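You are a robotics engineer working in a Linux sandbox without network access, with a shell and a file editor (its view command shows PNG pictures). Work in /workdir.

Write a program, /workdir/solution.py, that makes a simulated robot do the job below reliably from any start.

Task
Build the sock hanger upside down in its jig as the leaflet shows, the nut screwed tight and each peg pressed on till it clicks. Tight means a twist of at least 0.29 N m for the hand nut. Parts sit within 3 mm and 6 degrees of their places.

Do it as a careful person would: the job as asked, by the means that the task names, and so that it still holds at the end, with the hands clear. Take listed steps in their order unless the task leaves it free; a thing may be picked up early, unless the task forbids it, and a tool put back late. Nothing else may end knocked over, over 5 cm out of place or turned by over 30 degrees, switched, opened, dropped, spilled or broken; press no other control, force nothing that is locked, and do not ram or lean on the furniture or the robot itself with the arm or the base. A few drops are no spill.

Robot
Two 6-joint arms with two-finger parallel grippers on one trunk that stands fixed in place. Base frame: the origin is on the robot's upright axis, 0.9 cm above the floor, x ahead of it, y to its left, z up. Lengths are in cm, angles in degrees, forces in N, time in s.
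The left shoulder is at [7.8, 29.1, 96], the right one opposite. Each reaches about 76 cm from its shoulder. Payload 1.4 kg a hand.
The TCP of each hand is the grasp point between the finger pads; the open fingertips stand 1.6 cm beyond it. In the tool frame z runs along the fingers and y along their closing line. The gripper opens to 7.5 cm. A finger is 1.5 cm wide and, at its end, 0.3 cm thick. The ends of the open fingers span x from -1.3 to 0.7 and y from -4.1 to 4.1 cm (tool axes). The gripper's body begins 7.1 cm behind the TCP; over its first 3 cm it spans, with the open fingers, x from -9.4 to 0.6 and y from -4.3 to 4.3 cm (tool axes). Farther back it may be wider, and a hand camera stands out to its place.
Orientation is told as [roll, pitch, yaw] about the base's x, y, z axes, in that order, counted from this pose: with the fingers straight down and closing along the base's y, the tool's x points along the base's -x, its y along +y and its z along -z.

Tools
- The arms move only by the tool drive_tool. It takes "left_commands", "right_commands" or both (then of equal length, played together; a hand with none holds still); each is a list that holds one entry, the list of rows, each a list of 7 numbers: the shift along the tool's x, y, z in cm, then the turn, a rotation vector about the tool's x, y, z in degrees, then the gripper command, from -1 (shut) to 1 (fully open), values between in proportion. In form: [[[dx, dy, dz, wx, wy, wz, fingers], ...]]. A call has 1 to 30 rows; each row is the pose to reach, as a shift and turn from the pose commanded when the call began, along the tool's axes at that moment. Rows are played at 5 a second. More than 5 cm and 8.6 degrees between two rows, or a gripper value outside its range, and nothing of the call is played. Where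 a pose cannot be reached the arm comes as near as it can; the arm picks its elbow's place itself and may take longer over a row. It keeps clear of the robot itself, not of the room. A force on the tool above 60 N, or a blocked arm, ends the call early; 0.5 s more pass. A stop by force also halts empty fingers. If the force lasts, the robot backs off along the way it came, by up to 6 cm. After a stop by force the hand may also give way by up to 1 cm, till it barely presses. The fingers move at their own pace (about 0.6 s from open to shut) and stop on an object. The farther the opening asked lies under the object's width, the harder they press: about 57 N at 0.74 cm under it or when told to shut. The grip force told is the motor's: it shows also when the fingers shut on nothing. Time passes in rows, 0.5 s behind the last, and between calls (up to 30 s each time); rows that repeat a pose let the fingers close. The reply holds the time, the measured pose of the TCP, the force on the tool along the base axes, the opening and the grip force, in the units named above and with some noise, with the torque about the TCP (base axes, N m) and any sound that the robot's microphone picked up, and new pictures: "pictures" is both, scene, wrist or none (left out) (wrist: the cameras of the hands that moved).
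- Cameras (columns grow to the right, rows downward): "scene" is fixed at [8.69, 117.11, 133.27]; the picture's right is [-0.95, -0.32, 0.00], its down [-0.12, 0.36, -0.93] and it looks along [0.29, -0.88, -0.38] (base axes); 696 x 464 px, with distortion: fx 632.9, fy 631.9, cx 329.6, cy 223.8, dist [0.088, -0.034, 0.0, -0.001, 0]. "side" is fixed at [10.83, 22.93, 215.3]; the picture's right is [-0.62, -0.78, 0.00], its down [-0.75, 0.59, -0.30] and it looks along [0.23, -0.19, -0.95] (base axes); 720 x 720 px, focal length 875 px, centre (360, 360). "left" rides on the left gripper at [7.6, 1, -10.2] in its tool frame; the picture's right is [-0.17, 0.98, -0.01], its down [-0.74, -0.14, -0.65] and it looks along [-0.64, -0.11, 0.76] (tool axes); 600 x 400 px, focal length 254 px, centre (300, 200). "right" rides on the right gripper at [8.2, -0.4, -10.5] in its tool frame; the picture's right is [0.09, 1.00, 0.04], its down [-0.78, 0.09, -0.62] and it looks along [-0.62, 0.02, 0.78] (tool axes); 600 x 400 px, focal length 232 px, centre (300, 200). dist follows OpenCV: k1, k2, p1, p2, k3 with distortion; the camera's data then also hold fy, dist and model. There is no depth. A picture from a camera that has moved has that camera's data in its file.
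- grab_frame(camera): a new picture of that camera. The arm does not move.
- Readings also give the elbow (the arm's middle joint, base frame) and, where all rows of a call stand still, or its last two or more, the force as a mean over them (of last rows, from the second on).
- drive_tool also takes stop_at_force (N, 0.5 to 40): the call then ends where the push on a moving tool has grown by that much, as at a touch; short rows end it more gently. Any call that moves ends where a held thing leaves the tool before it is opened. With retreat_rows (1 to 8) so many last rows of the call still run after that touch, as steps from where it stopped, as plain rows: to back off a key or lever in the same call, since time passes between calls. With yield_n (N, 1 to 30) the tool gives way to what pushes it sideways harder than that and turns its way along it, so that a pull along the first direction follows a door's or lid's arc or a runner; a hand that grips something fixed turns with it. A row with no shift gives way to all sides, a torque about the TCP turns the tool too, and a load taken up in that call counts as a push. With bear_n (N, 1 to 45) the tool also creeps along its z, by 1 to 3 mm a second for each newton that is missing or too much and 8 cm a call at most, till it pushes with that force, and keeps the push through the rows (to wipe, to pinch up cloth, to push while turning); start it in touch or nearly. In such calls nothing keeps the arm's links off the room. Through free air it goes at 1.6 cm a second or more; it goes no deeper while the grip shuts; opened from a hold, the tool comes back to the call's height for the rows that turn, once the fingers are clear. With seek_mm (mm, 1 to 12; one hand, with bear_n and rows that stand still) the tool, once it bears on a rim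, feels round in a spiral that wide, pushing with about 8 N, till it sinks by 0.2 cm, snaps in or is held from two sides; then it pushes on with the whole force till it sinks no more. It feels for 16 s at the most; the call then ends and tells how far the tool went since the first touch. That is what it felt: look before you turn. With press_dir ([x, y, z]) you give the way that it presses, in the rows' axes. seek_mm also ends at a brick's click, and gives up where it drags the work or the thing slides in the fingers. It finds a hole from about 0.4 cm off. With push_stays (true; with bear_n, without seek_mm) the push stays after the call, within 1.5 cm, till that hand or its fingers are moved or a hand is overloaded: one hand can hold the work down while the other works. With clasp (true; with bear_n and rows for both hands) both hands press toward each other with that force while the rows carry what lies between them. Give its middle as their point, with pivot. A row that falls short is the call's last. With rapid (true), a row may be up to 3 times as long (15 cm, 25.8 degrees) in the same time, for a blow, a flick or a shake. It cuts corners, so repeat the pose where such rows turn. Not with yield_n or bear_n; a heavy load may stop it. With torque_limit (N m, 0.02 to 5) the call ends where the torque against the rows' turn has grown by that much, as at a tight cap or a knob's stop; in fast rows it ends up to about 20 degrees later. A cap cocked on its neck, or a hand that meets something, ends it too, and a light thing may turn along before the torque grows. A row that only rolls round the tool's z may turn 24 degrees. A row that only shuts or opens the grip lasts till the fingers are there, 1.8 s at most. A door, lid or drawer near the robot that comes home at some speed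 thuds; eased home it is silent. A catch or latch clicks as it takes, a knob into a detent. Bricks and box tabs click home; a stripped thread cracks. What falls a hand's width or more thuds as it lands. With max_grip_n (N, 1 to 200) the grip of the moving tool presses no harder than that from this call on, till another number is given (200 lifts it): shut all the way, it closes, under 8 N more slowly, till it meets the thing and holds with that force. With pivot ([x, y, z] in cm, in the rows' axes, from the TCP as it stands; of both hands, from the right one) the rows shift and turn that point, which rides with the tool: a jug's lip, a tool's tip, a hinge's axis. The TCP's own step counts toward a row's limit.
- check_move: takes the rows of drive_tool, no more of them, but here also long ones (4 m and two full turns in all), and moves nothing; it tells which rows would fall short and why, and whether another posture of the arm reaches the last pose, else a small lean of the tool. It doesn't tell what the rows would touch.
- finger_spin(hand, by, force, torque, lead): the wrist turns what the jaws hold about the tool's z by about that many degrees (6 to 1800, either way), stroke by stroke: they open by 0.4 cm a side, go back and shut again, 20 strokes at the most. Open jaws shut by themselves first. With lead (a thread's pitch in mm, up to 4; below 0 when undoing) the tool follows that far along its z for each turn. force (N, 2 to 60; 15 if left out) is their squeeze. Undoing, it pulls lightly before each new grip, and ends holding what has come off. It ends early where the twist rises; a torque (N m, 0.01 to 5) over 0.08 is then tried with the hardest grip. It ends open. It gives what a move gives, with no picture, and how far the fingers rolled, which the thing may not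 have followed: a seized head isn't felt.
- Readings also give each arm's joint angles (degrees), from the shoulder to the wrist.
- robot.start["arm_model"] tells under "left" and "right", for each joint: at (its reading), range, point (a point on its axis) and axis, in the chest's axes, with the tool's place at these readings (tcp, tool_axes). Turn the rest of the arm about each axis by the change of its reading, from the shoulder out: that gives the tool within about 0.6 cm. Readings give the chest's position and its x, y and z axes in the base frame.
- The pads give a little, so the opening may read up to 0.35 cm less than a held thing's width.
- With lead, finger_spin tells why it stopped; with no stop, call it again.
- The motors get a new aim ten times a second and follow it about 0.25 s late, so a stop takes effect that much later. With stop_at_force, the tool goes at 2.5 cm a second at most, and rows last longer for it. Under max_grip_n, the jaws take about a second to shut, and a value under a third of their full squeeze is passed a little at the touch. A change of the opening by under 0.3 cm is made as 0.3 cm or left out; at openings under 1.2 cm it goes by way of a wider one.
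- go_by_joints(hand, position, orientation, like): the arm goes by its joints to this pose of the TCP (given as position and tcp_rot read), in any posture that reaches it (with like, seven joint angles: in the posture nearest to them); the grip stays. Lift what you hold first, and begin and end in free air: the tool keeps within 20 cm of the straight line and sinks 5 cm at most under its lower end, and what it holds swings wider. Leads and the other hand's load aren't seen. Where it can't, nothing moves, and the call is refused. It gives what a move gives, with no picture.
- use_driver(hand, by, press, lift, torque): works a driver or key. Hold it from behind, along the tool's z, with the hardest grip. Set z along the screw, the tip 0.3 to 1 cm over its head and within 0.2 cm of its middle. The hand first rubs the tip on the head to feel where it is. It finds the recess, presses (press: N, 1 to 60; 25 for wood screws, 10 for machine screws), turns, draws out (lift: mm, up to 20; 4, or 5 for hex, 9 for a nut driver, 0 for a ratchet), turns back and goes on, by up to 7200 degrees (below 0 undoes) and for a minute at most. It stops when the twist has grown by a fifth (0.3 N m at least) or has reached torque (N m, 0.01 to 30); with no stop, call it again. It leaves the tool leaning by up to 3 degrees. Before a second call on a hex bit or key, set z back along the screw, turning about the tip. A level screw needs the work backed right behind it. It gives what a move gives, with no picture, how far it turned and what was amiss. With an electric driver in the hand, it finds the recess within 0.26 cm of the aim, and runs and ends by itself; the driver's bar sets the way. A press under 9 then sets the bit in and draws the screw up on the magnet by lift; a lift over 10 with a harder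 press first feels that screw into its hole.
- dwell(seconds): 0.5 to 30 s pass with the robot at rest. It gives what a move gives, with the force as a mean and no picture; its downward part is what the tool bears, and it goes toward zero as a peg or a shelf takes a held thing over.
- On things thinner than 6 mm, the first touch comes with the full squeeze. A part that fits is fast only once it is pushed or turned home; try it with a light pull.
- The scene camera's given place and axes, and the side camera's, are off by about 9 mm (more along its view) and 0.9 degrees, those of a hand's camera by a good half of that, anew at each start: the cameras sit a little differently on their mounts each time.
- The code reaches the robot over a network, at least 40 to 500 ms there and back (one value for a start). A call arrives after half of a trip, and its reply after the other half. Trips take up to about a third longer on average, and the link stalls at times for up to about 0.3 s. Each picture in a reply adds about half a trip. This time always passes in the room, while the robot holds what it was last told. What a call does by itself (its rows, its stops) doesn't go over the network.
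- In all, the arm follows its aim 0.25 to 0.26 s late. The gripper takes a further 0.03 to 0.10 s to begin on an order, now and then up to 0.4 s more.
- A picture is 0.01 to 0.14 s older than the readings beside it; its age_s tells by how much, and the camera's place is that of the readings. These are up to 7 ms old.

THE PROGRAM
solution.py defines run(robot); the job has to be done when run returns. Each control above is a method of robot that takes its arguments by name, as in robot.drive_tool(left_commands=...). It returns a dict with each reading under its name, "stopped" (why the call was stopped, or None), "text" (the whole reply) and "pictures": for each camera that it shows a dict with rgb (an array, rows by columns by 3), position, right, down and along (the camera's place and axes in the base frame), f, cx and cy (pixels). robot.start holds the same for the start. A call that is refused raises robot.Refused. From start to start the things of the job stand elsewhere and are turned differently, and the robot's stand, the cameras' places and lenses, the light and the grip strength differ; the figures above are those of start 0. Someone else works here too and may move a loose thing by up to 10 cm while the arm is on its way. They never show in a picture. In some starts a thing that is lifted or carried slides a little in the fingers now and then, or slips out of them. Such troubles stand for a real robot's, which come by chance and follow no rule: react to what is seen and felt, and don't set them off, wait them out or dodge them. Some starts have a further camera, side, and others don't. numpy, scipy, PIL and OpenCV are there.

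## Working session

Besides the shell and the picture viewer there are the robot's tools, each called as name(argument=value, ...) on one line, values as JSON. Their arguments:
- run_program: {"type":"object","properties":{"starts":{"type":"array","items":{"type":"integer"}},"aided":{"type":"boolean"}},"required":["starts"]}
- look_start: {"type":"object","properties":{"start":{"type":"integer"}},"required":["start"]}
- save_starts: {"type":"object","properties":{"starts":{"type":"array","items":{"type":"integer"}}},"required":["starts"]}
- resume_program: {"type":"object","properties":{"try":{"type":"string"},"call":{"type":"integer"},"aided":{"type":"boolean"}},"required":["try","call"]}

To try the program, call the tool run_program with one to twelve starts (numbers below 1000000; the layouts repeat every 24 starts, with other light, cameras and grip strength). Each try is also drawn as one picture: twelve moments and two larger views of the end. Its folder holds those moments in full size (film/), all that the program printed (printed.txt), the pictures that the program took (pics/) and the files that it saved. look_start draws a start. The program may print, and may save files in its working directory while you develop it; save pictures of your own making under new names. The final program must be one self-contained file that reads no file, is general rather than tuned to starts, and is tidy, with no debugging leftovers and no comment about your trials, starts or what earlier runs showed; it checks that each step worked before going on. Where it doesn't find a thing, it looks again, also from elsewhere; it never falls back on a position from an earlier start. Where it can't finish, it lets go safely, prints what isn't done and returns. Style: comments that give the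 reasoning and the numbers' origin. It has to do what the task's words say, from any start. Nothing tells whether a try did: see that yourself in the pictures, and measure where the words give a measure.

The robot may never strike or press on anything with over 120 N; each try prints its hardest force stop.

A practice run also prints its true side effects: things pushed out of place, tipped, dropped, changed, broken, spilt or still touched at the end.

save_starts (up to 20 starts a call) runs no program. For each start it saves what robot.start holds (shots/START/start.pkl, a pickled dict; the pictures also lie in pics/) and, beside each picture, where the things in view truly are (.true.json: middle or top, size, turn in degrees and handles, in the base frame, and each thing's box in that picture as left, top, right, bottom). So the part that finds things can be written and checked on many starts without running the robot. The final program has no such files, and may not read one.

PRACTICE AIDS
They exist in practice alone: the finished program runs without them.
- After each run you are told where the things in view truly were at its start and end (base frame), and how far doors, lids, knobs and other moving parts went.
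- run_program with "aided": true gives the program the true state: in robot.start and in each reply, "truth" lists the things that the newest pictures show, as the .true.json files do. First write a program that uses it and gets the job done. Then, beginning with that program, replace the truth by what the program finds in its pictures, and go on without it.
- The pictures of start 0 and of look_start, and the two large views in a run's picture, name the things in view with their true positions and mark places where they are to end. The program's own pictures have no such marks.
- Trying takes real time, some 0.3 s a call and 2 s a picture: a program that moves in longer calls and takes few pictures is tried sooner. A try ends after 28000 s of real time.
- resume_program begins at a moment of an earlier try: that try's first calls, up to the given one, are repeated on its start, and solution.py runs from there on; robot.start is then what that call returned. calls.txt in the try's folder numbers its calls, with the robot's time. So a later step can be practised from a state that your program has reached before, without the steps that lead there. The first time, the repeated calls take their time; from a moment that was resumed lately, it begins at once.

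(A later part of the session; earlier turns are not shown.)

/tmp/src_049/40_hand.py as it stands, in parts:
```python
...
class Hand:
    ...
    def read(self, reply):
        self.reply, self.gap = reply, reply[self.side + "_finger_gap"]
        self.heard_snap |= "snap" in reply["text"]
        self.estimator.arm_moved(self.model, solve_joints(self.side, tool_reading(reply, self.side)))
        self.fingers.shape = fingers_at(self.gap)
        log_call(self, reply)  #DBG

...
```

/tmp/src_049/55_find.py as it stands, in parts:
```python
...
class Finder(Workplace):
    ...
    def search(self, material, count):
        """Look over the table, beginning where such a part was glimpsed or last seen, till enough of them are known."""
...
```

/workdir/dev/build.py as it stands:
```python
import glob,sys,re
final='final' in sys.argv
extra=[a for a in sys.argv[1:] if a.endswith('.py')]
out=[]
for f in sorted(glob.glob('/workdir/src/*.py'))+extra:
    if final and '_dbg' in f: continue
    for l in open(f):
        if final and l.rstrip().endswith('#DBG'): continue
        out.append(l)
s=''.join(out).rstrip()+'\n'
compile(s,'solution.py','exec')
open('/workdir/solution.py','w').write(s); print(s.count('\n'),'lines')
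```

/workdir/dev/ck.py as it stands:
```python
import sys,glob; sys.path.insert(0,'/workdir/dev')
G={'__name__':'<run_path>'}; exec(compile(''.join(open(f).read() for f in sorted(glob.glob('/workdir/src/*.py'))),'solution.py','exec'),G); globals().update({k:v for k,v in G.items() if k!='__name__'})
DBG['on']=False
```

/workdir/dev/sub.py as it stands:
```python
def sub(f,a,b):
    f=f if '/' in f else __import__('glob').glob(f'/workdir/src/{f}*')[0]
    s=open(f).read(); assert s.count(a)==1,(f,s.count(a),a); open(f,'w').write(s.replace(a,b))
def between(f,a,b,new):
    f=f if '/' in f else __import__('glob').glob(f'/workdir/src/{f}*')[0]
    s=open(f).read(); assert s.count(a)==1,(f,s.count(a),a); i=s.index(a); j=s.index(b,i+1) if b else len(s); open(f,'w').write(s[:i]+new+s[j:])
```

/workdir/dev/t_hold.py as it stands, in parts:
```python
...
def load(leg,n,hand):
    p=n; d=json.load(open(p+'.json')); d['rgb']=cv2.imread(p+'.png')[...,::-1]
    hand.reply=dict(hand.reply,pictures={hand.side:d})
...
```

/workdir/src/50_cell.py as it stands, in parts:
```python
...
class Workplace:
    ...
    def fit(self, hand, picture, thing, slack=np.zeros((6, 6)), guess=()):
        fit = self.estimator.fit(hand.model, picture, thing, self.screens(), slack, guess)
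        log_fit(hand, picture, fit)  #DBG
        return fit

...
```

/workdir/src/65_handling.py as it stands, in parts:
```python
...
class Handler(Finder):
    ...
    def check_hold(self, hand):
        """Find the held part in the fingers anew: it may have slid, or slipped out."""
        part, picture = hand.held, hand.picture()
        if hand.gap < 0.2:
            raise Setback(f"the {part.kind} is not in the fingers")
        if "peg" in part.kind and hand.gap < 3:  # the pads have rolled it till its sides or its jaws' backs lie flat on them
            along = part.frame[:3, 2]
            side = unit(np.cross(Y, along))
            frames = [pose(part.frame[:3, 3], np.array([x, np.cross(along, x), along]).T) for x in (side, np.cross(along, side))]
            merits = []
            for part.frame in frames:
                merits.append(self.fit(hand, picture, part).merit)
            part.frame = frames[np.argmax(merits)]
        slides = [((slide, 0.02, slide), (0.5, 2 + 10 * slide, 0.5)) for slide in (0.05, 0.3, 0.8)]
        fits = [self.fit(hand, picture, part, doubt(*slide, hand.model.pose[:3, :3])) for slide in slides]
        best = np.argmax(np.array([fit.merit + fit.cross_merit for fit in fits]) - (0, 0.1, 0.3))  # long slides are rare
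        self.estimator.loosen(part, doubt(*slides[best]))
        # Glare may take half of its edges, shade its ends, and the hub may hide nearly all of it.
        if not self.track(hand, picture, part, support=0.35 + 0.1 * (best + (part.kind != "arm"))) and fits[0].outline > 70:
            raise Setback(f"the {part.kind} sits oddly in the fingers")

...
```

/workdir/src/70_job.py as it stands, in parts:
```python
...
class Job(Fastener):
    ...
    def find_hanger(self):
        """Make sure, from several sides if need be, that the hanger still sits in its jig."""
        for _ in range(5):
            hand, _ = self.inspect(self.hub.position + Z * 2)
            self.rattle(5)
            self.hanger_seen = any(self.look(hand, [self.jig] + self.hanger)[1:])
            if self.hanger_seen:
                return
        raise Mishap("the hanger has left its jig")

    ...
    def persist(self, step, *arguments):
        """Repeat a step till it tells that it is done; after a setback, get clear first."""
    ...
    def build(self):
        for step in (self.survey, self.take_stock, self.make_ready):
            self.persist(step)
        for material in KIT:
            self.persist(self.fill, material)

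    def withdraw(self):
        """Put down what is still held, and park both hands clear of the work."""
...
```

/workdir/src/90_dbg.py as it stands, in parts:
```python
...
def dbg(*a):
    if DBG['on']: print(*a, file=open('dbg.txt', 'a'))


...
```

```bash
cd /workdir && cat > dev/t_lift.py <<'EOF'
import glob,re,numpy as np
rows=[]
for f in sorted(glob.glob('/workdir/runs/0[45]*/dbg.txt')):
    if int(f.split('/')[3][:3])<46: continue
    fits=[];kind=None
    for l in open(f):
        if l.startswith('PICK'): kind=l.split()[1]; lab=re.search(r'\(.*?\)',l)[0]
        m=re.match(r'      v(\d+) (\w+) \w+ sup (\S+) out (\S+) shown \S+ sur (\S+) \[(.*)\]',l)
        if m: fits.append((m[1],float(m[3]),float(m[4]),float(m[5]),np.array(m[6].split(),float)))
        m=re.search(r'lifted.*tilt (\S+)/(\S+)',l)
        if m and kind in('peg','arm'): rows.append((f.split('/')[3],kind,lab,float(m[1])-float(m[2]),fits[-1]))
for kind in ('peg','arm'):
    R=[r for r in rows if r[1]==kind]; e=np.array([r[3] for r in R]); s=np.array([r[4][3] for r in R])
    print(kind,len(R),[ (a,int(((s>=a)&(s<b)).sum()),round(float(np.sqrt((e[(s>=a)&(s<b)]**2).mean())),1)) for a,b in ((0,1),(1,2),(2,3),(3,9))])
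    for r in R:
        if abs(r[3])>4 or r[4][3]>2.6: print('  ',r[0],r[2],'err',r[3],r[4][:4],r[4][4][:6])
EOF
python dev/t_lift.py 2>/dev/null
```

```text
peg 430 [(0, 264, 1.0), (1, 128, 2.3), (2, 33, 17.3), (3, 5, 7.1)]
   046_start39 (2.85, -0.47, 0, -12) err -6.0 ('392', 0.82, 116.0, 0.8) [-0.03  0.03 -0.03 -2.62 -2.14 -0.07]
   046_start39 (2.85, -0.47, 180, 34) err -98.0 ('489', 0.54, 114.0, 2.2) [-1.5   0.2   0.37 -1.53  2.86  0.63]
   046_start42 (2.85, -0.47, 0, 44) err -6.0 ('449', 0.84, 139.0, 1.2) [ 0.03 -0.01  0.03 -1.22  5.09 -0.34]
   046_start48 (2.85, -0.47, 0, -32) err -5.0 ('343', 0.87, 141.0, 2.1) [ 0.28 -0.13 -0.02 -1.    1.14  0.28]
   046_start49 (2.85, -0.47, 0, -32) err 2.0 ('335', 0.94, 266.0, 2.7) [-0.15 -0.06 -0.05 -1.92 -1.92  4.2 ]
   046_start49 (2.85, -0.47, 0, -32) err 2.0 ('388', 0.98, 117.0, 2.8) [-0.01 -0.44 -0.06  0.07  0.59 -0.06]
   046_start50 (2.85, -0.47, 0, 48) err -5.0 ('394', 0.83, 111.0, 1.6) [ 0.01 -0.01  0.05 -0.5   6.56 -1.34]
   046_start50 (2.85, -0.47, 0, 44) err -6.0 ('412', 0.97, 107.0, 1.4) [ 0.05  0.01  0.04 -1.35  6.22  0.52]
   046_start52 (2.85, -0.47, 0, 44) err -5.0 ('346', 0.92, 118.0, 1.1) [ 0.   -0.02  0.03 -4.96  0.13  0.01]
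   048_start30 (2.85, -0.47, 0, 44) err -3.0 ('229', 0.84, 121.0, 2.9) [ 0.05 -0.01  0.12 -1.06  2.04  5.58]
   048_start39 (2.85, -0.47, 180, 44) err 8.0 ('416', 0.99, 103.0, 4.1) [ 0.01  0.08 -0.57  8.72 -0.32  0.22]
   048_start54 (2.665, -0.32, 90, 44) err 1.0 ('210', 0.71, 312.0, 2.7) [-0.19 -0.01  0.03  4.14  5.98 -2.54]
   048_start54 (2.85, -0.47, 0, 44) err -6.0 ('244', 0.86, 79.0, 2.3) [ 0.04 -0.03  0.3   2.76  4.73 -0.97]
   049_start57 (0.8, -0.55, 180, 34) err 4.0 ('208', 0.92, 185.0, 3.1) [-0.12  0.09 -0.38  3.64  2.53 -2.45]
   049_start57 (2.85, -0.47, 180, 44) err 7.0 ('431', 0.87, 112.0, 2.9) [-0.02  0.03 -0.37  4.77  6.14  0.27]
   049_start60 (2.85, -0.47, 0, 48) err -6.0 ('420', 0.86, 144.0, 1.5) [ 0.03  0.04  0.11 -2.61  6.48  0.82]
   049_start63 (2.85, -0.47, 0, -12) err 8.0 ('346', 0.48, 316.0, 4.4) [ 0.13 -0.19 -0.03 14.27  3.41 -0.67]
   049_start64 (2.85, -0.47, 0, 44) err -6.0 ('210', 0.68, 148.0, 2.2) [ 0.03 -0.09  0.24  2.68  6.3  -0.02]
   049_start65 (2.85, -0.47, 180, -24) err -7.0 ('200', 0.98, 121.0, 1.5) [-0.03 -0.03 -0.1   6.09 -0.99  0.04]
   049_start66 (2.85, -0.47, 180, 48) err 5.0 ('603', 0.64, 86.0, 2.0) [-0.04  0.03 -0.26  3.28  4.61 -0.48]
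   051_start61 (2.85, -0.47, 0, -12) err -6.0 ('360', 0.92, 175.0, 1.6) [ 0.07  0.19  0.1  -1.56  1.67  0.11]
   051_start61 (2.85, -0.47, 180, 44) err 10.0 ('439', 0.88, 96.0, 4.0) [-0.11  0.03 -0.53  1.03 10.14  0.28]
   051_start65 (2.85, -0.47, 180, -24) err -5.0 ('199', 0.93, 126.0, 1.1) [-0.01 -0.05  0.08  4.01  0.18 -0.24]
   051_start65 (3.7, -0.42, 180, 24) err 5.0 ('204', 0.83, 72.0, 1.1) [ 0.09 -0.04 -0.06  3.84  4.8   0.15]
   051_start66 (2.85, -0.47, 0, 24) err -13.0 ('260', 0.73, 73.0, 1.5) [ 0.01  0.09 -0.08  7.8  -1.66 -1.45]
   051_start72 (0.8, -0.55, 0, 44) err -9.0 ('245', 0.96, 111.0, 2.0) [ 0.02 -0.02  0.11  6.    6.15 -0.32]
   051_start75 (0.8, -0.55, 180, 34) err 3.0 ('383', 0.85, 157.0, 4.6) [-0.16  0.09 -0.46 -0.22  3.44  6.62]
arm 202 [(0, 107, 1.5), (1, 84, 13.1), (2, 10, 1.7), (3, 1, 4.0)]
   046_start39 (0.6, 0.22, 180, 12) err -1.0 ('224', 0.99, 253.0, 2.8) [ 0.22  0.24 -0.29 -0.68  0.78 -0.29]
   048_start55 (-4.2, 0.22, 180, -24) err 25.0 ('242', 0.93, 372.0, 1.8) [ 0.21  0.05 -1.14  0.29  8.49  0.05]
   048_start57 (-2.4, 0.22, 0, 24) err 73.0 ('299', 0.59, 71.0, 1.1) [-0.08 -0.13 -0.09  2.53 -2.73  0.53]
   048_start57 (-2.4, 0.22, 0, 12) err 91.0 ('310', 0.73, 210.0, 1.4) [-0.17 -0.22 -0.21 -3.28  2.83  0.06]
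   049_start62 (3.6, 0.22, 0, -24) err 12.0 ('224', 0.9, 337.0, 0.5) [-0.03 -0.04  0.05 -0.92  0.22 -0.24]
   051_start62 (-2.4, 0.22, 180, 44) err -4.0 ('247', 0.77, 368.0, 3.3) [ 0.24 -0.2   0.18  1.9  -3.78 -0.22]
```

```bash
cd /workdir && cat > /tmp/th.py <<'EOF'
import pickle,numpy as np,sys
for kind in ('peg','arm'):
    rows=pickle.load(open(f'/workdir/dev/hold_{kind}.pkl','rb'))
    M=np.array([r[4] for r in rows]); sc=M[:,:,2]+M[:,:,3]
    print(kind,len(rows),'second picture: mean support %.3f merit %.3f'%(M[:,0,1].mean(),M[:,0,2].mean()),'better elsewhere',int(((sc.max(1)-sc[:,0]>0.2)).sum()))
EOF
(python dev/t_hold.py peg & python dev/t_hold.py arm; wait) ; python /tmp/th.py
cat > /tmp/e5.py <<'EOF'
exec(open('/workdir/dev/sub.py').read())
sub('65','''        best = np.argmax(np.array([fit.merit + fit.cross_merit for fit in fits]) - (0, 0.1, 0.3))  # long slides are rare
''','''        merits = [fit.merit + fit.cross_merit - 0.03 * fit.surprise**2 for fit in fits]
        best = np.argmax(np.subtract(merits, (0, 0.1, 0.3)))  # long slides are rare
''')
EOF
python /tmp/e5.py; (python dev/t_hold.py peg & python dev/t_hold.py arm; wait) ; python /tmp/th.py
```

```text
odd 990 048_start57 (-2.4, 0.22, 0, 24)
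odd 314 042_start12 (2.85, -0.47, 180, 24)
odd 345 042_start15 (2.85, -0.47, 180, 12)
odd 636 045_start39 (2.85, -0.47, 180, 24)
odd 660 045_start41 (2.85, -0.47, 180, 34)
odd 713 046_start39 (2.85, -0.47, 180, 24)
odd 720 046_start39 (2.85, -0.47, 180, 34)
odd 727 046_start42 (2.85, -0.47, 0, 24)
peg 609 second picture: mean support 0.874 merit 0.672 better elsewhere 22
arm 292 second picture: mean support 0.881 merit 0.778 better elsewhere 12
odd 773 046_start49 (-2.4, 0.22, 180, 44)
odd 990 048_start57 (-2.4, 0.22, 0, 24)
odd 314 042_start12 (2.85, -0.47, 180, 24)
odd 345 042_start15 (2.85, -0.47, 180, 12)
odd 636 045_start39 (2.85, -0.47, 180, 24)
odd 660 045_start41 (2.85, -0.47, 180, 34)
odd 713 046_start39 (2.85, -0.47, 180, 24)
odd 720 046_start39 (2.85, -0.47, 180, 34)
odd 727 046_start42 (2.85, -0.47, 0, 24)
peg 609 second picture: mean support 0.875 merit 0.672 better elsewhere 24
arm 291 second picture: mean support 0.882 merit 0.779 better elsewhere 12
```

```bash
cd /workdir && cat > /tmp/e6.py <<'EOF'
exec(open('/workdir/dev/sub.py').read())
sub('65','''0.03 * fit.surprise**2 for fit in fits]''','''0.03 * fit.surprise**2 * (part.kind == "peg") for fit in fits]''')
sub('70','''            if self.hanger_seen:
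                return
''','''            if self.hanger_seen:
                return True
''')
sub('70','''            self.persist(self.fill, material)
''','''            self.persist(self.fill, material)
        self.persist(self.find_hanger)
''')
EOF
python /tmp/e6.py; python dev/build.py; grep -n "def inspect" -A42 src/55_find.py; rm -rf /tmp/src_052; cp -r src /tmp/src_052; df -h /workdir | tail -1
```

```text
2878 lines
288:    def inspect(self, target):
289-        """Take a close picture of a place, from another side than the last times; gives the hand and the picture."""
290-        options = []
291-        around = target + circle(2.2, 0.3, sides=8)
292-        for hand, swivel, tilt, reach in itertools.product(self.hands, (0, -35, 35, -75, 75, -90, 90), (-15, 0, 15, 30), (20, 25, 32)):
293-            outward, camera = heading(target - MOUNT[hand.side]), hand.model.camera_on_tool
294-            axes = tool_axes(outward + swivel, tilt)
295-            # The place is to show a little above the picture's middle, clear of the fingers.
296-            eye = target - axes @ camera[:3, :3] @ turn(X * 18) @ Z * reach
297-            if abs(swivel) == 90:  # with the place at the picture's side, the tool can lean, and the camera gets farther out
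298-                axes = turn(-30 * turn(Z * outward)[:, 1]) @ axes
299-            links = hand.model.links_for(pose(eye - axes @ camera[:3, 3], axes))
300-            if joint_room(hand.model.joints_for(links)) > 1:
301-                cost = reach / 8 + abs(swivel) / 80 + abs(tilt) / 40 + 8 * np.mean(~self.in_sight(eye, around))
302-                cost += sum(3 * ramp(norm(eye - old), 12, 0) for old in self.eyes[-12:]) + 0.4 * hand.parked
303-                options.append((cost, hand, links, eye))
304-        for _, hand, links, eye in sorted(options, key=lambda option: option[0]):
305-            if self.cost_at(hand, links, hand.OPEN, self.obstacles(hand), hand.load, 1.5) < 0.5:
306-                self.eyes.append(eye)
307-                self.travel(hand, links, None if hand.held else hand.OPEN, picture=True)
308-                return hand, hand.picture()
309-        raise Setback("no camera can get near that place")
310-
311-    def search(self, material, count):
312-        """Look over the table, beginning where such a part was glimpsed or last seen, till enough of them are known."""
313-        points = level_grid((45, 0), 80, 4).reshape(-1, 3) + Z * (self.table + 1.5)
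314-        hull = cv2.convexHull(np.float32(self.ground))
315-        beyond = np.array([-cv2.pointPolygonTest(hull, (float(x), float(y)), True) for x, y, _ in points])
316-        order = norm(points - self.last_seen.get(material, self.jig.position)) + 3 * np.maximum(beyond, 0)
317-        left = (beyond < 18) & (self.heights(points) < 2)
318-        looked = []
319-        for _ in range(30):
320-            if len(self.loose(material)) >= count or not left.any():
321-                break
322-            target = self.glimpses.get(material)
323-            if target is None or self.heights(target[None], PARTS)[0] or sum(norm(target - old) < 4 for old in looked) > 2:
324-                target = points[left][order[left].argmin()]
325-            looked.append(target)
326-            left &= norm(points - target) > 5
327-            with contextlib.suppress(Setback):
328-                hand, picture = self.inspect(target)
329-                self.scan(hand, picture)
330-                eye = picture.pose[:3, 3]
/dev/vda        252G   17G   65G  21% /
```

run_program(starts=[66,76,77,78,79,80,81,82,83,84], aided=true)

```text
start 66: the program ran to its end; ended at 1962 s after 1053 calls; force stops 0; side effects: none; picture: runs/052_start66/film.png
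truly, at the start (base frame, cm): hanger arm middle [37.2, 28.9, 74.3], turned -153.0 degrees; hanger arm middle [40.4, 8.8, 74.3], turned 177.0 degrees; hanger arm middle [68.7, 6.5, 74.3], turned 63.0 degrees; hanger arm middle [43.2, 24.4, 74.3], turned 12.0 degrees; clamp disc middle [64.2, 28.6, 73.7], turned -133.0 degrees; swivel peg middle [48.7, -15.5, 74.9], turned 65.0 degrees; swivel peg middle [30.6, 4.8, 74.0], turned 95.0 degrees; swivel peg middle [65.9, -21.4, 74.0], turned 145.0 degrees; swivel peg middle [42.5, -3.2, 74.9], turned -106.0 degrees; swivel peg middle [36.1, -16.3, 74.0], turned 36.0 degrees; swivel peg middle [54.0, -50.9, 74.0], turned -164.0 degrees; swivel peg middle [55.4, -17.8, 74.6], turned -81.0 degrees; swivel peg middle [38.1, -6.9, 74.0], turned -162.0 degrees; hand nut middle [59.8, -2.3, 75.4], turned -33.0 degrees; swivel peg middle [69.5, -35.4, 74.0], turned 16.0 degrees; hanger hub middle [52.0, -4.8, 79.0], turned -80.0 degrees
truly, at the end (base frame, cm): hanger arm middle [57.1, 2.1, 81.7], turned 53.0 degrees; hanger arm middle [47.0, -11.9, 81.7], turned -125.0 degrees; hanger arm middle [45.0, 0.2, 81.7], turned 145.0 degrees; hanger arm middle [58.8, -9.9, 81.7], turned -37.0 degrees; clamp disc middle [51.9, -4.8, 82.2], turned -104.0 degrees; swivel peg middle [58.2, -9.5, 84.4], turned -96.0 degrees; swivel peg middle [63.4, -13.4, 84.4], turned -156.0 degrees; swivel peg middle [45.6, -0.2, 84.4], turned 145.0 degrees; swivel peg middle [60.6, 6.6, 84.4], turned 127.0 degrees; swivel peg middle [56.7, 1.5, 84.4], turned 129.0 degrees; swivel peg middle [43.7, -16.5, 84.4], turned -82.0 degrees; swivel peg middle [47.4, -11.2, 84.4], turned -80.0 degrees; swivel peg middle [40.3, 3.6, 84.4], turned -49.0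 degrees; hand nut middle [52.0, -4.8, 83.8], turned 37.0 degrees; swivel peg middle [52.0, -4.8, 86.8], turned 117.0 degrees
The sock hanger is built: the nut is tight and every peg is home.

start 76: the program ran to its end; ended at 1581 s after 925 calls; force stops 1, the hardest at 60 N; side effects: none; picture: runs/052_start76/film.png
truly, at the start (base frame, cm): hanger arm middle [25.7, 30.4, 74.4], turned -103.0 degrees; hanger arm middle [42.5, 24.8, 74.4], turned -11.0 degrees; hanger arm middle [38.4, 35.5, 74.4], turned 171.0 degrees; hanger arm middle [38.4, 16.6, 74.4], turned 161.0 degrees; clamp disc middle [62.1, 25.4, 73.8], turned -113.0 degrees; swivel peg middle [35.0, -17.6, 74.1], turned -108.0 degrees; swivel peg middle [30.4, -36.8, 74.1], turned -123.0 degrees; swivel peg middle [49.2, -3.7, 75.0], turned -72.0 degrees; swivel peg middle [21.9, -1.4, 74.1], turned 80.0 degrees; swivel peg middle [49.1, -16.9, 74.9], turned 96.0 degrees; swivel peg middle [33.3, -38.7, 74.1], turned 114.0 degrees; swivel peg middle [42.2, -23.3, 74.9], turned 171.0 degrees; swivel peg middle [34.4, -23.4, 74.1], turned -83.0 degrees; hand nut middle [30.8, -1.0, 75.6], turned 59.0 degrees; swivel peg middle [49.4, 17.3, 74.1], turned -168.0 degrees; hanger hub middle [40.0, 0.8, 79.2], turned -93.0 degrees
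truly, at the end (base frame, cm): hanger arm middle [46.6, 6.6, 81.9], turned 41.0 degrees; hanger arm middle [45.8, -5.6, 81.9], turned -48.0 degrees; hanger arm middle [34.2, 7.3, 81.9], turned 132.0 degrees; hanger arm middle [33.5, -5.0, 81.9], turned -138.0 degrees; clamp disc middle [40.0, 0.9, 82.4], turned 101.0 degrees; swivel peg middle [34.7, 6.8, 84.7], turned 143.0 degrees; swivel peg middle [30.3, 11.7, 84.7], turned -128.0 degrees; swivel peg middle [46.0, 6.1, 84.7], turned -172.0 degrees; swivel peg middle [51.0, 10.5, 84.7], turned 157.0 degrees; swivel peg middle [34.1, -4.5, 84.7], turned -108.0 degrees; swivel peg middle [49.8, -10.0, 84.7], turned -94.0 degrees; swivel peg middle [45.3, -5.1, 84.7], turned -78.0 degrees; swivel peg middle [29.1, -8.9, 84.7], turned -46.0 degrees; hand nut middle [40.0, 0.8, 84.1], turned 3.0 degrees; swivel peg middle [40.0, 0.8, 87.1], turned 70.0 degrees
The sock hanger is built: the nut is tight and every peg is home.

start 77: the program ran to its end; ended at 1258 s after 713 calls; force stops 0; side effects: none; picture: runs/052_start77/film.png
truly, at the start (base frame, cm): hanger arm middle [21.6, 17.2, 74.8], turned -89.0 degrees; hanger arm middle [32.6, 8.6, 74.8], turned 7.0 degrees; hanger arm middle [39.1, 17.3, 74.8], turned -62.0 degrees; hanger arm middle [32.3, 27.8, 74.8], turned -90.0 degrees; clamp disc middle [55.8, -14.6, 74.1], turned -15.0 degrees; swivel peg middle [27.6, -40.9, 74.9], turned 173.0 degrees; swivel peg middle [56.8, -20.9, 74.5], turned 29.0 degrees; swivel peg middle [42.1, -36.6, 75.4], turned -56.0 degrees; swivel peg middle [53.4, -33.7, 74.5], turned -70.0 degrees; swivel peg middle [25.9, -14.6, 75.4], turned 179.0 degrees; swivel peg middle [26.5, -8.9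, 75.5], turned -97.0 degrees; swivel peg middle [31.7, -50.6, 74.5], turned -101.0 degrees; swivel peg middle [47.2, -33.7, 75.0], turned 7.0 degrees; hand nut middle [26.3, -0.3, 76.0], turned 60.0 degrees; swivel peg middle [42.8, -40.8, 75.4], turned -24.0 degrees; hanger hub middle [38.9, -7.7, 79.9], turned -91.0 degrees
truly, at the end (base frame, cm): hanger arm middle [31.9, -14.0, 82.8], turned -138.0 degrees; hanger arm middle [32.5, -0.8, 82.8], turned 133.0 degrees; hanger arm middle [45.3, -14.6, 82.8], turned -48.0 degrees; hanger arm middle [45.7, -1.2, 82.8], turned 43.0 degrees; clamp disc middle [38.9, -7.8, 83.3], turned 40.0 degrees; swivel peg middle [32.5, -13.5, 85.7], turned -62.0 degrees; swivel peg middle [28.2, 3.8, 85.8], turned -105.0 degrees; swivel peg middle [33.0, -1.4, 85.8], turned 101.0 degrees; swivel peg middle [50.2, 3.0, 85.8], turned 164.0 degrees; swivel peg middle [45.1, -1.8, 85.7], turned 119.0 degrees; swivel peg middle [49.4, -19.2, 85.8], turned -95.0 degrees; swivel peg middle [44.7, -14.0, 85.8], turned -137.0 degrees; swivel peg middle [27.3, -18.2, 85.8], turned 102.0 degrees; hand nut middle [38.9, -7.7, 85.1], turned 79.0 degrees; swivel peg middle [38.9, -7.7, 88.3], turned 176.0 degrees; pin board middle [37.4, -36.2, 74.5], turned -93.0 degrees
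The sock hanger is built: the nut is tight and every peg is home.

start 78: the program ran to its end; ended at 1738 s after 1040 calls; force stops 0; side effects: none; picture: runs/052_start78/film.png
truly, at the start (base frame, cm): hanger arm middle [37.3, 17.2, 75.4], turned -97.0 degrees; hanger arm middle [47.2, 28.8, 75.4], turned -115.0 degrees; hanger arm middle [52.1, 17.9, 75.4], turned 179.0 degrees; hanger arm middle [61.0, 35.2, 75.4], turned -2.0 degrees; clamp disc middle [69.5, 13.8, 74.8], turned -146.0 degrees; swivel peg middle [64.3, -14.9, 75.1], turned 57.0 degrees; swivel peg middle [46.3, -19.3, 75.9], turned -97.0 degrees; swivel peg middle [59.8, -21.3, 75.1], turned 71.0 degrees; swivel peg middle [32.0, -11.8, 75.1], turned -157.0 degrees; swivel peg middle [51.1, -40.1, 75.1], turned -51.0 degrees; swivel peg middle [35.4, -12.3, 75.1], turned -120.0 degrees; swivel peg middle [41.9, -3.5, 76.0], turned 49.0 degrees; swivel peg middle [55.0, -38.8, 75.1], turned -42.0 degrees; hand nut middle [41.6, 3.7, 76.6], turned 50.0 degrees; swivel peg middle [69.0, -7.7, 75.1], turned -52.0 degrees; pin board middle [43.1, -25.9, 75.2], turned -79.0 degrees
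truly, at the end (base frame, cm): hanger arm middle [56.7, -7.6, 82.9], turned -50.0 degrees; hanger arm middle [45.6, 5.8, 82.9], turned 129.0 degrees; hanger arm middle [57.8, 4.6, 82.9], turned 39.0 degrees; hanger arm middle [44.5, -6.6, 82.9], turned -138.0 degrees; clamp disc middle [51.1, -0.9, 83.3], turned 23.0 degrees; swivel peg middle [45.1, -6.1, 85.6], turned 161.0 degrees; swivel peg middle [42.0, 10.3, 85.6], turned 161.0 degrees; swivel peg middle [46.1, 5.2, 85.6], turned -170.0 degrees; swivel peg middle [62.3, 8.3, 85.6], turned 129.0 degrees; swivel peg middle [57.3, 4.1, 85.6], turned 153.0 degrees; swivel peg middle [60.4, -12.0, 85.7], turned -96.0 degrees; swivel peg middle [56.2, -7.0, 85.6], turned -95.0 degrees; swivel peg middle [40.2, -10.5, 85.6], turned 177.0 degrees; hand nut middle [51.1, -0.9, 85.0], turned -26.0 degrees; swivel peg middle [51.1, -0.8, 88.0], turned -146.0 degrees; pin board middle [43.1, -25.9, 75.2], turned -79.0 degrees
The sock hanger is built: the nut is tight and every peg is home.

start 79: the program ran to its end; ended at 1552 s after 849 calls; force stops 0; side effects: none; picture: runs/052_start79/film.png
truly, at the start (base frame, cm): hanger arm middle [41.3, 17.7, 75.8], turned 7.0 degrees; hanger arm middle [56.3, 32.5, 75.8], turned -56.0 degrees; hanger arm middle [49.1, 36.4, 75.8], turned -81.0 degrees; hanger arm middle [41.7, 35.2, 75.8], turned 65.0 degrees; clamp disc middle [73.5, 11.3, 75.2], turned 11.0 degrees; swivel peg middle [59.3, -31.6, 75.5], turned 28.0 degrees; swivel peg middle [37.9, -13.2, 75.5], turned 173.0 degrees; swivel peg middle [33.1, -28.5, 75.5], turned 137.0 degrees; swivel peg middle [50.2, -10.0, 76.5], turned -88.0 degrees; swivel peg middle [71.6,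 -4.1, 75.5], turned 16.0 degrees; swivel peg middle [54.5, -16.5, 75.5], turned 70.0 degrees; swivel peg middle [55.4, -11.2, 76.5], turned -153.0 degrees; swivel peg middle [54.1, -38.9, 75.5], turned 125.0 degrees; hand nut middle [67.6, -15.7, 76.1], turned 68.0 degrees; swivel peg middle [33.3, -17.4, 75.5], turned 171.0 degrees; hanger hub middle [51.4, 0.0, 80.8], turned -93.0 degrees
truly, at the end (base frame, cm): hanger arm middle [58.3, 5.9, 83.6], turned 41.0 degrees; hanger arm middle [57.3, -6.8, 83.6], turned -50.0 degrees; hanger arm middle [45.6, 6.8, 83.6], turned 131.0 degrees; hanger arm middle [44.7, -5.9, 83.6], turned -139.0 degrees; clamp disc middle [51.4, 0.0, 84.1], turned 72.0 degrees; swivel peg middle [45.3, -5.4, 86.4], turned 162.0 degrees; swivel peg middle [40.2, -9.9, 86.4], turned -78.0 degrees; swivel peg middle [56.8, -6.2, 86.5], turned 160.0 degrees; swivel peg middle [61.2, -11.4, 86.5], turned -95.0 degrees; swivel peg middle [57.7, 5.4, 86.4], turned 131.0 degrees; swivel peg middle [41.6, 11.3, 86.5], turned -110.0 degrees; swivel peg middle [46.1, 6.2, 86.4], turned 160.0 degrees; swivel peg middle [62.8, 9.8, 86.4], turned 175.0 degrees; hand nut middle [51.5, 0.0, 85.9], turned -4.0 degrees; swivel peg middle [51.5, 0.0, 88.9], turned 86.0 degrees
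The sock hanger is built: the nut is tight and every peg is home.

start 80: the program ran to its end; ended at 1786 s after 988 calls; force stops 0; side effects: none; picture: runs/052_start80/film.png
truly, at the start (base frame, cm): hanger arm middle [48.8, 25.8, 74.3], turned 29.0 degrees; hanger arm middle [63.5, 20.7, 74.3], turned 46.0 degrees; hanger arm middle [53.8, 6.4, 74.3], turned 139.0 degrees; hanger arm middle [74.5, -7.5, 74.3], turned -137.0 degrees; clamp disc middle [39.8, -4.0, 73.7], turned -155.0 degrees; swivel peg middle [55.4, -17.8, 74.9], turned 165.0 degrees; swivel peg middle [42.4, -25.9, 74.5], turned 170.0 degrees; swivel peg middle [60.5, -30.9, 74.0], turned -30.0 degrees; swivel peg middle [46.7, -45.5, 74.8], turned -24.0 degrees; swivel peg middle [69.3, -37.5, 74.0], turned 39.0 degrees; swivel peg middle [45.6, -51.7, 74.0], turned -136.0 degrees; swivel peg middle [52.3, -25.8, 74.0], turned -133.0 degrees; swivel peg middle [55.7, -40.0, 74.0], turned 154.0 degrees; hand nut middle [30.9, -34.2, 74.5], turned -25.0 degrees; swivel peg middle [35.4, -14.6, 74.0], turned -37.0 degrees; pin board middle [42.6, -36.5, 74.1], turned -117.0 degrees
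truly, at the end (base frame, cm): hanger arm middle [58.3, -17.9, 81.7], turned -60.0 degrees; hanger arm middle [49.7, -2.9, 81.7], turned 119.0 degrees; hanger arm middle [61.5, -6.2, 81.7], turned 29.0 degrees; hanger arm middle [46.6, -14.8, 81.7], turned -150.0 degrees; clamp disc middle [54.0, -10.4, 82.2], turned -29.0 degrees; swivel peg middle [60.9, -6.5, 84.4], turned 132.0 degrees; swivel peg middle [41.7, -17.7, 84.4], turned 177.0 degrees; swivel peg middle [58.0, -17.3, 84.4], turned -137.0 degrees; swivel peg middle [46.9, 2.1, 84.4], turned 180.0 degrees; swivel peg middle [50.1, -3.6, 84.4], turned 122.0 degrees; swivel peg middle [66.6, -3.4, 84.4], turned -104.0 degrees; swivel peg middle [47.2, -14.4, 84.4], turned -150.0 degrees; swivel peg middle [61.2, -22.9, 84.4], turned -105.0 degrees; hand nut middle [54.0, -10.4, 83.8], turned 118.0 degrees; swivel peg middle [54.0, -10.4, 86.7], turned 169.0 degrees; pin board middle [42.5, -36.7, 74.1], turned -117.0 degrees
The sock hanger is built: the nut is tight and every peg is home.

start 81: the program ran to its end; ended at 1535 s after 903 calls; force stops 0; side effects: none; picture: runs/052_start81/film.png
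truly, at the start (base frame, cm): hanger arm middle [32.9, 45.0, 74.5], turned -73.0 degrees; hanger arm middle [29.9, 28.4, 74.5], turned -96.0 degrees; hanger arm middle [43.0, 38.5, 74.5], turned -73.0 degrees; hanger arm middle [49.2, 32.7, 74.5], turned -74.0 degrees; clamp disc middle [62.0, 47.6, 73.9], turned 17.0 degrees; swivel peg middle [64.8, -23.0, 74.2], turned 147.0 degrees; swivel peg middle [62.9, 17.4, 74.2], turned 114.0 degrees; swivel peg middle [65.4, -5.3, 74.2], turned -64.0 degrees; swivel peg middle [30.8, 12.7, 74.2], turned -103.0 degrees; swivel peg middle [45.0, -16.0, 75.0], turned -78.0 degrees; swivel peg middle [35.8, 0.5, 74.2], turned -82.0 degrees; swivel peg middle [49.1, -31.1, 74.2], turned 88.0 degrees; swivel peg middle [63.7, -12.9, 74.2], turned 86.0 degrees; hand nut middle [50.5, 4.2, 75.6], turned -116.0 degrees; swivel peg middle [49.0, -10.8, 75.0], turned -126.0 degrees; hanger hub middle [48.9, 11.8, 79.2], turned -79.0 degrees
truly, at the end (base frame, cm): hanger arm middle [44.2, 4.5, 81.9], turned -122.0 degrees; hanger arm middle [41.6, 16.4, 81.9], turned 149.0 degrees; hanger arm middle [53.9, 18.9, 81.9], turned 54.0 degrees; hanger arm middle [56.2, 7.1, 81.9], turned -33.0 degrees; clamp disc middle [48.9, 11.9, 82.4], turned -55.0 degrees; swivel peg middle [42.2, 16.1, 84.7], turned -164.0 degrees; swivel peg middle [36.6, 19.4, 84.6], turned 75.0 degrees; swivel peg middle [44.6, 5.2, 84.6], turned -125.0 degrees; swivel peg middle [57.3, 23.6, 84.7], turned 147.0 degrees; swivel peg middle [53.5, 18.3, 84.6], turned -156.0 degrees; swivel peg middle [61.1, 4.0, 84.6], turned 26.0 degrees; swivel peg middle [55.6, 7.5, 84.6], turned -138.0 degrees; swivel peg middle [41.1, -0.3, 84.6], turned 163.0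 degrees; hand nut middle [48.9, 11.8, 84.1], turned 37.0 degrees; swivel peg middle [48.9, 11.8, 87.0], turned -168.0 degrees
The sock hanger is built: the nut is tight and every peg is home.

start 82: the program ran to its end; ended at 1612 s after 1046 calls; force stops 0; side effects: none; picture: runs/052_start82/film.png
truly, at the start (base frame, cm): hanger arm middle [44.3, 32.3, 75.6], turned 70.0 degrees; hanger arm middle [51.9, 39.2, 75.6], turned -46.0 degrees; hanger arm middle [33.4, 34.8, 75.6], turned 90.0 degrees; hanger arm middle [41.8, 21.1, 75.6], turned 173.0 degrees; clamp disc middle [65.4, 28.6, 75.0], turned -70.0 degrees; swivel peg middle [59.9, 5.2, 76.2], turned -99.0 degrees; swivel peg middle [64.5, -30.6, 75.3], turned -77.0 degrees; swivel peg middle [42.3, -13.3, 75.3], turned -144.0 degrees; swivel peg middle [38.8, -10.8, 75.3], turned -18.0 degrees; swivel peg middle [53.8, -17.9, 76.1], turned 177.0 degrees; swivel peg middle [60.7, -14.9, 75.8], turned 4.0 degrees; swivel peg middle [44.4, 1.7, 76.2], turned -45.0 degrees; swivel peg middle [59.0, -9.6, 75.3], turned 83.0 degrees; hand nut middle [46.9, -34.8, 75.8], turned -169.0 degrees; swivel peg middle [45.6, -22.0, 76.1], turned 106.0 degrees; hanger hub middle [51.5, 5.6, 80.3], turned -88.0 degrees
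truly, at the end (base frame, cm): hanger arm middle [45.6, -1.0, 83.0], turned -132.0 degrees; hanger arm middle [57.4, 11.8, 83.0], turned 46.0 degrees; hanger arm middle [58.0, -0.2, 83.0], turned -40.0 degrees; hanger arm middle [45.0, 11.4, 83.0], turned 138.0 degrees; clamp disc middle [51.5, 5.5, 83.5], turned -11.0 degrees; swivel peg middle [56.9, 11.3, 85.7], turned 141.0 degrees; swivel peg middle [41.8, -5.3, 85.8], turned 135.0 degrees; swivel peg middle [46.1, -0.4, 85.8], turned 142.0 degrees; swivel peg middle [61.4, 16.0, 85.8], turned 164.0 degrees; swivel peg middle [45.6, 10.9, 85.8], turned -71.0 degrees; swivel peg middle [62.4, -4.0, 85.8], turned 114.0 degrees; swivel peg middle [57.4, 0.3, 85.7], turned 168.0 degrees; swivel peg middle [40.8, 15.3, 85.8], turned -160.0 degrees; hand nut middle [51.4, 5.5, 85.2], turned -18.0 degrees; swivel peg middle [51.4, 5.4, 88.2], turned -176.0 degrees
The sock hanger is built: the nut is tight and every peg is home.

start 83: the program ran to its end; ended at 1521 s after 1012 calls; force stops 0; side effects: none; picture: runs/052_start83/film.png
truly, at the start (base frame, cm): hanger arm middle [30.8, 11.1, 74.7], turned -82.0 degrees; hanger arm middle [35.0, 14.6, 74.7], turned -83.0 degrees; hanger arm middle [52.6, 20.1, 74.7], turned 63.0 degrees; hanger arm middle [60.9, 10.5, 74.7], turned -17.0 degrees; clamp disc middle [31.8, 26.5, 74.1], turned -97.0 degrees; swivel peg middle [27.8, -10.0, 74.4], turned 105.0 degrees; swivel peg middle [58.7, -43.1, 74.4], turned -171.0 degrees; swivel peg middle [49.9, -46.2, 74.4], turned 163.0 degrees; swivel peg middle [62.6, -5.7, 74.4], turned 121.0 degrees; swivel peg middle [38.4, -8.8, 75.3], turned -44.0 degrees; swivel peg middle [31.6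, -27.8, 74.4], turned -116.0 degrees; swivel peg middle [59.7, -35.9, 74.4], turned -84.0 degrees; swivel peg middle [38.5, -33.2, 75.2], turned 53.0 degrees; hand nut middle [40.1, -49.0, 74.9], turned 94.0 degrees; swivel peg middle [59.4, -21.6, 74.8], turned -64.0 degrees; hanger hub middle [46.8, -7.6, 79.5], turned -88.0 degrees
truly, at the end (base frame, cm): hanger arm middle [53.1, -13.7, 82.2], turned -45.0 degrees; hanger arm middle [40.7, -13.7, 82.2], turned -136.0 degrees; hanger arm middle [53.0, -1.3, 82.2], turned 46.0 degrees; hanger arm middle [40.7, -1.4, 82.2], turned 135.0 degrees; clamp disc middle [46.9, -7.6, 82.7], turned -7.0 degrees; swivel peg middle [52.5, -13.2, 85.0], turned -160.0 degrees; swivel peg middle [36.4, -17.8, 85.0], turned -91.0 degrees; swivel peg middle [41.2, -13.2, 85.0], turned -65.0 degrees; swivel peg middle [36.6, 2.7, 85.0], turned 57.0 degrees; swivel peg middle [52.4, -1.9, 85.0], turned 125.0 degrees; swivel peg middle [57.2, -17.8, 85.0], turned -135.0 degrees; swivel peg middle [41.2, -2.0, 85.0], turned -138.0 degrees; swivel peg middle [57.0, 2.9, 85.0], turned 150.0 degrees; hand nut middle [46.9, -7.6, 84.4], turned 119.0 degrees; swivel peg middle [47.1, -7.4, 87.5], turned -153.0 degrees; pin board middle [45.7, -32.8, 74.4], turned -90.0 degrees
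The sock hanger is built: the nut is tight and every peg is home.

start 84: the program ran to its end; ended at 1655 s after 1024 calls; force stops 0; side effects: none; picture: runs/052_start84/film.png
truly, at the start (base frame, cm): hanger arm middle [43.6, 36.5, 75.0], turned -109.0 degrees; hanger arm middle [49.4, 30.6, 75.0], turned -94.0 degrees; hanger arm middle [57.4, 36.4, 75.0], turned -121.0 degrees; hanger arm middle [59.1, 18.1, 75.0], turned 173.0 degrees; clamp disc middle [67.1, 25.7, 74.3], turned 103.0 degrees; swivel peg middle [68.1, -29.7, 74.6], turned -121.0 degrees; swivel peg middle [68.5, -21.1, 74.6], turned 57.0 degrees; swivel peg middle [49.3, -6.9, 75.7], turned 161.0 degrees; swivel peg middle [42.3, -38.6, 74.6], turned 131.0 degrees; swivel peg middle [28.3, -24.0, 74.6], turned 167.0 degrees; swivel peg middle [41.3, -10.2, 75.3], turned -104.0 degrees; swivel peg middle [50.8, -14.8, 75.0], turned 102.0 degrees; swivel peg middle [37.0, 12.5, 74.6], turned 20.0 degrees; hand nut middle [61.6, -23.6, 75.2], turned -18.0 degrees; swivel peg middle [34.7, -35.2, 74.6], turned 173.0 degrees; pin board middle [43.4, -24.1, 74.7], turned -102.0 degrees
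truly, at the end (base frame, cm): hanger arm middle [57.4, -5.2, 83.1], turned -59.0 degrees; hanger arm middle [60.4, 7.8, 83.1], turned 31.0 degrees; hanger arm middle [44.3, -2.1, 83.1], turned -149.0 degrees; hanger arm middle [47.4, 10.9, 83.1], turned 121.0 degrees; clamp disc middle [52.4, 2.8, 83.6], turned 28.0 degrees; swivel peg middle [47.8, 10.2, 86.1], turned 150.0 degrees; swivel peg middle [38.9, -5.3, 86.0], turned -120.0 degrees; swivel peg middle [59.7, 7.4, 86.0], turned 179.0 degrees; swivel peg middle [60.6, -10.5, 86.0], turned 167.0 degrees; swivel peg middle [45.0, -1.7, 86.0], turned -117.0 degrees; swivel peg middle [44.3, 16.3, 86.0], turned 68.0 degrees; swivel peg middle [57.0, -4.5, 86.0], turned -140.0 degrees; swivel peg middle [65.8, 11.0, 86.0], turned 138.0 degrees; hand nut middle [52.4, 2.9, 85.4], turned 61.0 degrees; swivel peg middle [52.1, 3.0, 88.7], turned 148.0 degrees
The sock hanger is built: the nut is tight and every peg is home.
```

```bash
cd /workdir; for s in 66 76 77 78 79 80 81 82 83 84; do echo == $s; python dev/brief.py 052 $s | awk -F'|' 'length($2)>22 || /!/ || / red . .*seat/ {print; f=/ red /; next} f' | cut -c1-200; done; for s in 83 84; do echo; grep -v "^      v\|pulse\|  line" runs/052_start$s/dbg.txt | tail -42 | sed 's/  */ /g; s/\[ /[/g' | cut -c1-170 | grep -v "click<"; done
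```

```text
== 66
 761 v329  dark l x0.0 y0 t44 s195/0 (41,32) c1.2 seat |hlCCCC !the nut did not stay on its seat
1899 v487  red l x2.9 y0 t-24 s0/0 (39,14) c1.4 seat |hls(20)C
== 76
1491 v414  red l x3.7 y180 t44 s-10/0 (52,18) c4.8 seat |hlspC
1541 v425  PRESS left (0, 1.5, 0, 12) 68 -149 |(40)
== 77
1206 v391  red r x2.9 y0 t-12 s-20/0 (41,-39) c4.5 seat |hls(14)C
== 78
 626 v308  dark r x0.0 y0 t34 s30/0 (60,-32) c1.4 seat | !the nut is not where it was
1645 v468  red r x2.9 y0 t-24 s0/0 (38,-41) c1.7 seat |hlUhlspC
1696 v484  PRESS right (0, 1.5, 0, 24) 68 -2 |(25)
== 79
1489 v459  red l x2.9 y180 t44 s0/0 (36,-18) c2.0 seat |hls(14)C
== 80
 299 v227  yellow r x2.9 y180 t-12 s0/0 (54,-27) c10.3 relay | !the peg is not where it was
1192 v354  yellow r x2.9 y180 t34 s10/0 (50,-29) c4.1 seat | !the fingers do not get around the peg
1721 v471  red l x2.9 y0 t-12 s0/0 (47,18) c1.7 seat |hls-sC
== 81
 154 v212  teal l x-2.4 y0 t12 s0/0 (43,39) c1.1 seat |hllwwwwwwwwwwCC !the arm did not stay on its seat
1435 v428  red r x2.9 y0 t-12 s0/0 (57,-34) c1.7 seat |hlspC
1486 v445  PRESS left (0, 1.5, 0, 12) 75 -121 |(35)
== 82
 392 v276  TIGHTEN left (0, 0.4, 0, 42) 47 -100 |ooooooo !the fingers do not get around the nut
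1208 v365  blue r x2.9 y180 t34 s0/0 (62,-13) c9.9 relay | !the peg is not where it was
1521 v426  red r x2.9 y0 t0 s0/0 (46,-24) c1.7 seat |hlspC
1562 v437  PRESS left (0, 1.5, 0, 24) 26 -79 |(40)
== 83
1405 v414  red r x2.9 y0 t-12 s0/0 (47,-58) c1.8 seat |hlUhlUhlspC
1484 v435  PRESS right (0, 1.5, 0, 12) 124 -65 |(32)
== 84
 236 v232  teal l x-2.4 y180 t34 s0/0 (59,19) c1.7 seat | !the arm sits oddly in the fingers
1551 v419  red r x2.9 y180 t44 s0/0 (38,-35) c3.6 seat |hlspC
1602 v430  PRESS left (0, 1.5, 0, 24) -9 -51 |(35)

 . t1484.7 r move<let_go [45.41 -7.64 91.67] lag [-0.2 -1.6 -0.6 1.3 1.2 -0. ] F [-0.2, -0.8, -4.8] gap 2.34 
 CONFIRM 0.96/0.96 0.84/0.85 shift 0.11 TRUE-est [0.7 0.17 -0.03] tilt 2/0 yaw -179.0/2 foot [85.2, 90.6]
SAVED red0.5 clock 1484.7
PRESS right (0, 1.5, 0, 12) 124 -65
 . t1489.3 r travel<press_home [45.89 -7.93 94.21] lag [-0.2 -2.6 1.9 -2.4 0.9 -0.5] F [13.3, 7.7, 3.6] gap 4.22 
 . t1493.0 r move<settle [45.83 -7.71 88.59] lag [-0.6 -1.6 1.7 -2.1 1. -1. ] F [8.8, 5.3, 2.7] gap 4.22 
 at grasp err [-0.16 -0.05 -0.17] TRUE-est [0.58 0.13 -0.1 ] tilt 2/1 yaw -179.0/1 foot [85.2, 90.6]
 . t1497.3 r grip<shut<press_home [45.65 -7.98 88.32] lag [-0. -0.5 -0.3 -0.2 -0.1 0. ] F [-4.6, -2.6, -0.1] gap 1.06 
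 aside [0.02 0. 0. ] TRUE-est [0.68 0.23 -0.1 ] tilt 7/1 yaw -152.0/1 foot [85.2, 90.7] BASE TRUE-est [0.55 0.07 -0.04] tilt 0/1 yaw 119.0/76 foot [83.1, 85.7]
 press 9 [-3.4, -2.7, 5.2] [-0.02 0.05 -0.14] False
 press 10 [-6.4, -4.3, 5.5] [-0.06 0.03 -0.18] False
 press 11 [-6.1, -3.8, 7.8] [-0.06 0.03 -0.18] False
 press 13 [-2.4, -1.2, 8.9] [-0.01 0.03 -0.2 ] False
 press 14 [3.7, 1.0, 13.2] [-0.02 0.03 -0.22] False
 press 16 [5.3, 2.2, 15.9] [-0.1 -0.02 -0.3 ] False
 press 18 [2.0, 0.5, 15.6] [-0.13 -0.02 -0.34] False
 press 20 [1.5, -0.3, 18.5] [-0.13 0.01 -0.36] False
 press 22 [-1.0, -0.8, 19.4] [-0.14 -0.03 -0.44] False
 press 25 [-5.1, -2.9, 20.5] [-0.17 -0.02 -0.55] False
 press 28 [-5.5, -4.5, 24.4] [-0.19 -0.03 -0.66] False
 press 32 [-3.4, -2.2, 25.1] [-0.32 -0.12 -1.24] True
 . t1508.1 r relax<press_home<fill [45.6 -7.96 87.68] lag [-0. 0.3 0.5 -0.2 0.1 0. ] F [-9.9, -5.9, 0.9] gap 1.06 
 . t1509.7 r grip<press_home<fill [45.63 -7.97 87.73] lag [0. 0.3 0.6 -0.2 0.1 0.1] F [-0.5, -0.1, 1.4] gap 4.14 
 . t1511.5 r move<press_home [45.61 -7.99 93.1 ] lag [-0.2 1.7 -1.3 1.8 0. -0. ] F [-12.3, -6.6, -5.1] gap 4.14 
SAVED red1.0 clock 1511.5
 . t1514.0 r travel<inspect [45.15 -7.67 93.47] lag [0.1 -0.7 1.2 -2.1 0.7 -0.5] F [8.3, 2.8, 2.6] gap 7.46 
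 . t1515.0 r relax<recover<withdraw [45.2 -7.66 93.49] lag [-0. -0.4 -0.1 0.4 0.1 -0. ] F [1.0, 1.1, 0.3] gap 7.46 
 . t1516.0 r grip<recover<withdraw [45.2 -7.66 93.49] lag [0. -0.4 -0.1 0.4 0.1 -0. ] F [1.4, 1.4, 0.3] gap 7.46 
 . t1517.0 r move<recover [44.99 -7.82 93.54] lag [0.1 -0.1 -1.4 1.3 0. 0.1] F [-6.3, -3.2, -4.4] gap 7.46 
 . t1521.2 r travel<withdraw [15.58 -47.49 103.08] lag [-0.5 -0.6 0.8 1. 0.1 -0.6] F [4.7, -2.9, 3.7] gap 7.46 

 . t1612.5 r rest<travel<press_home [15.35 -47.43 102.81] lag [-0. -0. 0. 0. 0.1 0.1] F [1.4, -2.1, 2.3] gap 2.41 
 . t1618.1 l travel<press_home [51.27 3.04 94.45] lag [0.6 -2. 0.2 -1.6 -0.3 0.9] F [14.4, -9.9, 3.6] gap 4.33 
 . t1619.5 l move<settle [51.84 3.9 93.47] lag [0.4 -2. 0.5 -1.5 0.8 1.1] F [12.9, -8.2, 2.7] gap 4.33 
 . t1621.0 l move<settle [51.85 3.75 88.94] lag [-0.2 -2.5 1.2 -2. 0.3 0.2] F [14.3, -7.7, 1.3] gap 4.33 
 at grasp err [-0.04 0.04 0.2 ] TRUE-est [-0.3 -0.58 0.06] tilt 6/1 yaw 153.0/152 foot [86.1, 91.9]
 . t1624.7 l grip<shut<press_home [51.93 3.79 89.48] lag [0. -0.3 0.3 -0.7 0. 0.1] F [-0.8, 0.4, 0.4] gap 1.14 
 aside [-0.01 0. 0. ] TRUE-est [-0.3 -0.48 0.16] tilt 7/1 yaw 148.0/152 foot [86.2, 92.0] BASE TRUE-est [-0.03 -0.64 -0.04] tilt 0/1 yaw 61.0/-11 foot [84.0, 86.8]
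 press 9 [9.6, -4.7, 11.8] [-0.07 0.01 -0.24] False
 press 10 [6.9, -4.8, 12.4] [-0.08 0.06 -0.28] False
 press 11 [3.8, -1.2, 10.5] [-0.1 0.06 -0.3 ] False
 press 13 [4.2, -1.6, 13.0] [-0.11 0.04 -0.35] False
 press 14 [6.9, -4.4, 15.2] [-0.13 0.05 -0.39] False
 press 16 [2.7, -1.5, 15.6] [-0.23 0.08 -0.49] False
 press 18 [-1.2, 0.5, 13.7] [-0.29 0.09 -0.56] False
 press 20 [-1.6, 1.2, 16.1] [-0.28 0.09 -0.6 ] False
 press 22 [-1.2, 0.7, 18.4] [-0.34 0.14 -0.73] False
 press 25 [0.1, 0.4, 21.2] [-0.44 0.17 -0.97] False
 press 28 [-1.0, 0.5, 23.4] [-0.55 0.12 -1.33] False
 press 32 [-0.2, 0.0, 26.0] [-0.62 0.12 -1.72] False
 press 35 [1.7, -1.5, 29.1] [-0.67 0.18 -2.1 ] True
 . t1638.1 l relax<press_home<fill [51.76 3.72 88.71] lag [-0.1 1.2 0.2 0.7 -0.4 0. ] F [4.1, -3.3, 5.4] gap 1.12 
 . t1640.2 l grip<press_home<fill [51.78 3.77 88.83] lag [-0.2 1.4 0.1 0.7 -0.4 -0. ] F [0.1, -0.5, 1.1] gap 4.32 
 . t1642.1 l move<press_home [51.71 3.77 94.19] lag [0. 2.5 -3. 2.8 -0.1 0. ] F [-13.8, 7.7, -5.0] gap 4.32 
SAVED red1.0 clock 1642.1
 . t1645.8 l travel<inspect [48.8 3.34 90.95] lag [-0.3 1.5 0.6 -1.8 1. -1.1] F [2.5, -1.2, 2.9] gap 7.5 
 . t1647.0 l relax<recover<withdraw [48.96 3.27 91.14] lag [0. -0.2 -0. 0.2 -0.3 0.1] F [-1.8, 1.2, -0.8] gap 7.5 
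 . t1648.1 l grip<recover<withdraw [48.97 3.26 91.15] lag [-0. -0.1 -0.1 0.2 -0.2 0. ] F [-0.4, 0.6, -1.2] gap 7.5 
 . t1649.6 l move<recover [48.86 3.32 93.69] lag [0. -1. -1.5 1.6 -0.1 0. ] F [-3.4, 3.2, -5.4] gap 7.5 
 . t1655.2 l travel<withdraw [16.62 47.56 102.78] lag [0.5 -1.3 1.5 0.9 -1. 0.9] F [4.4, 3.2, 4.2] gap 7.5 
```

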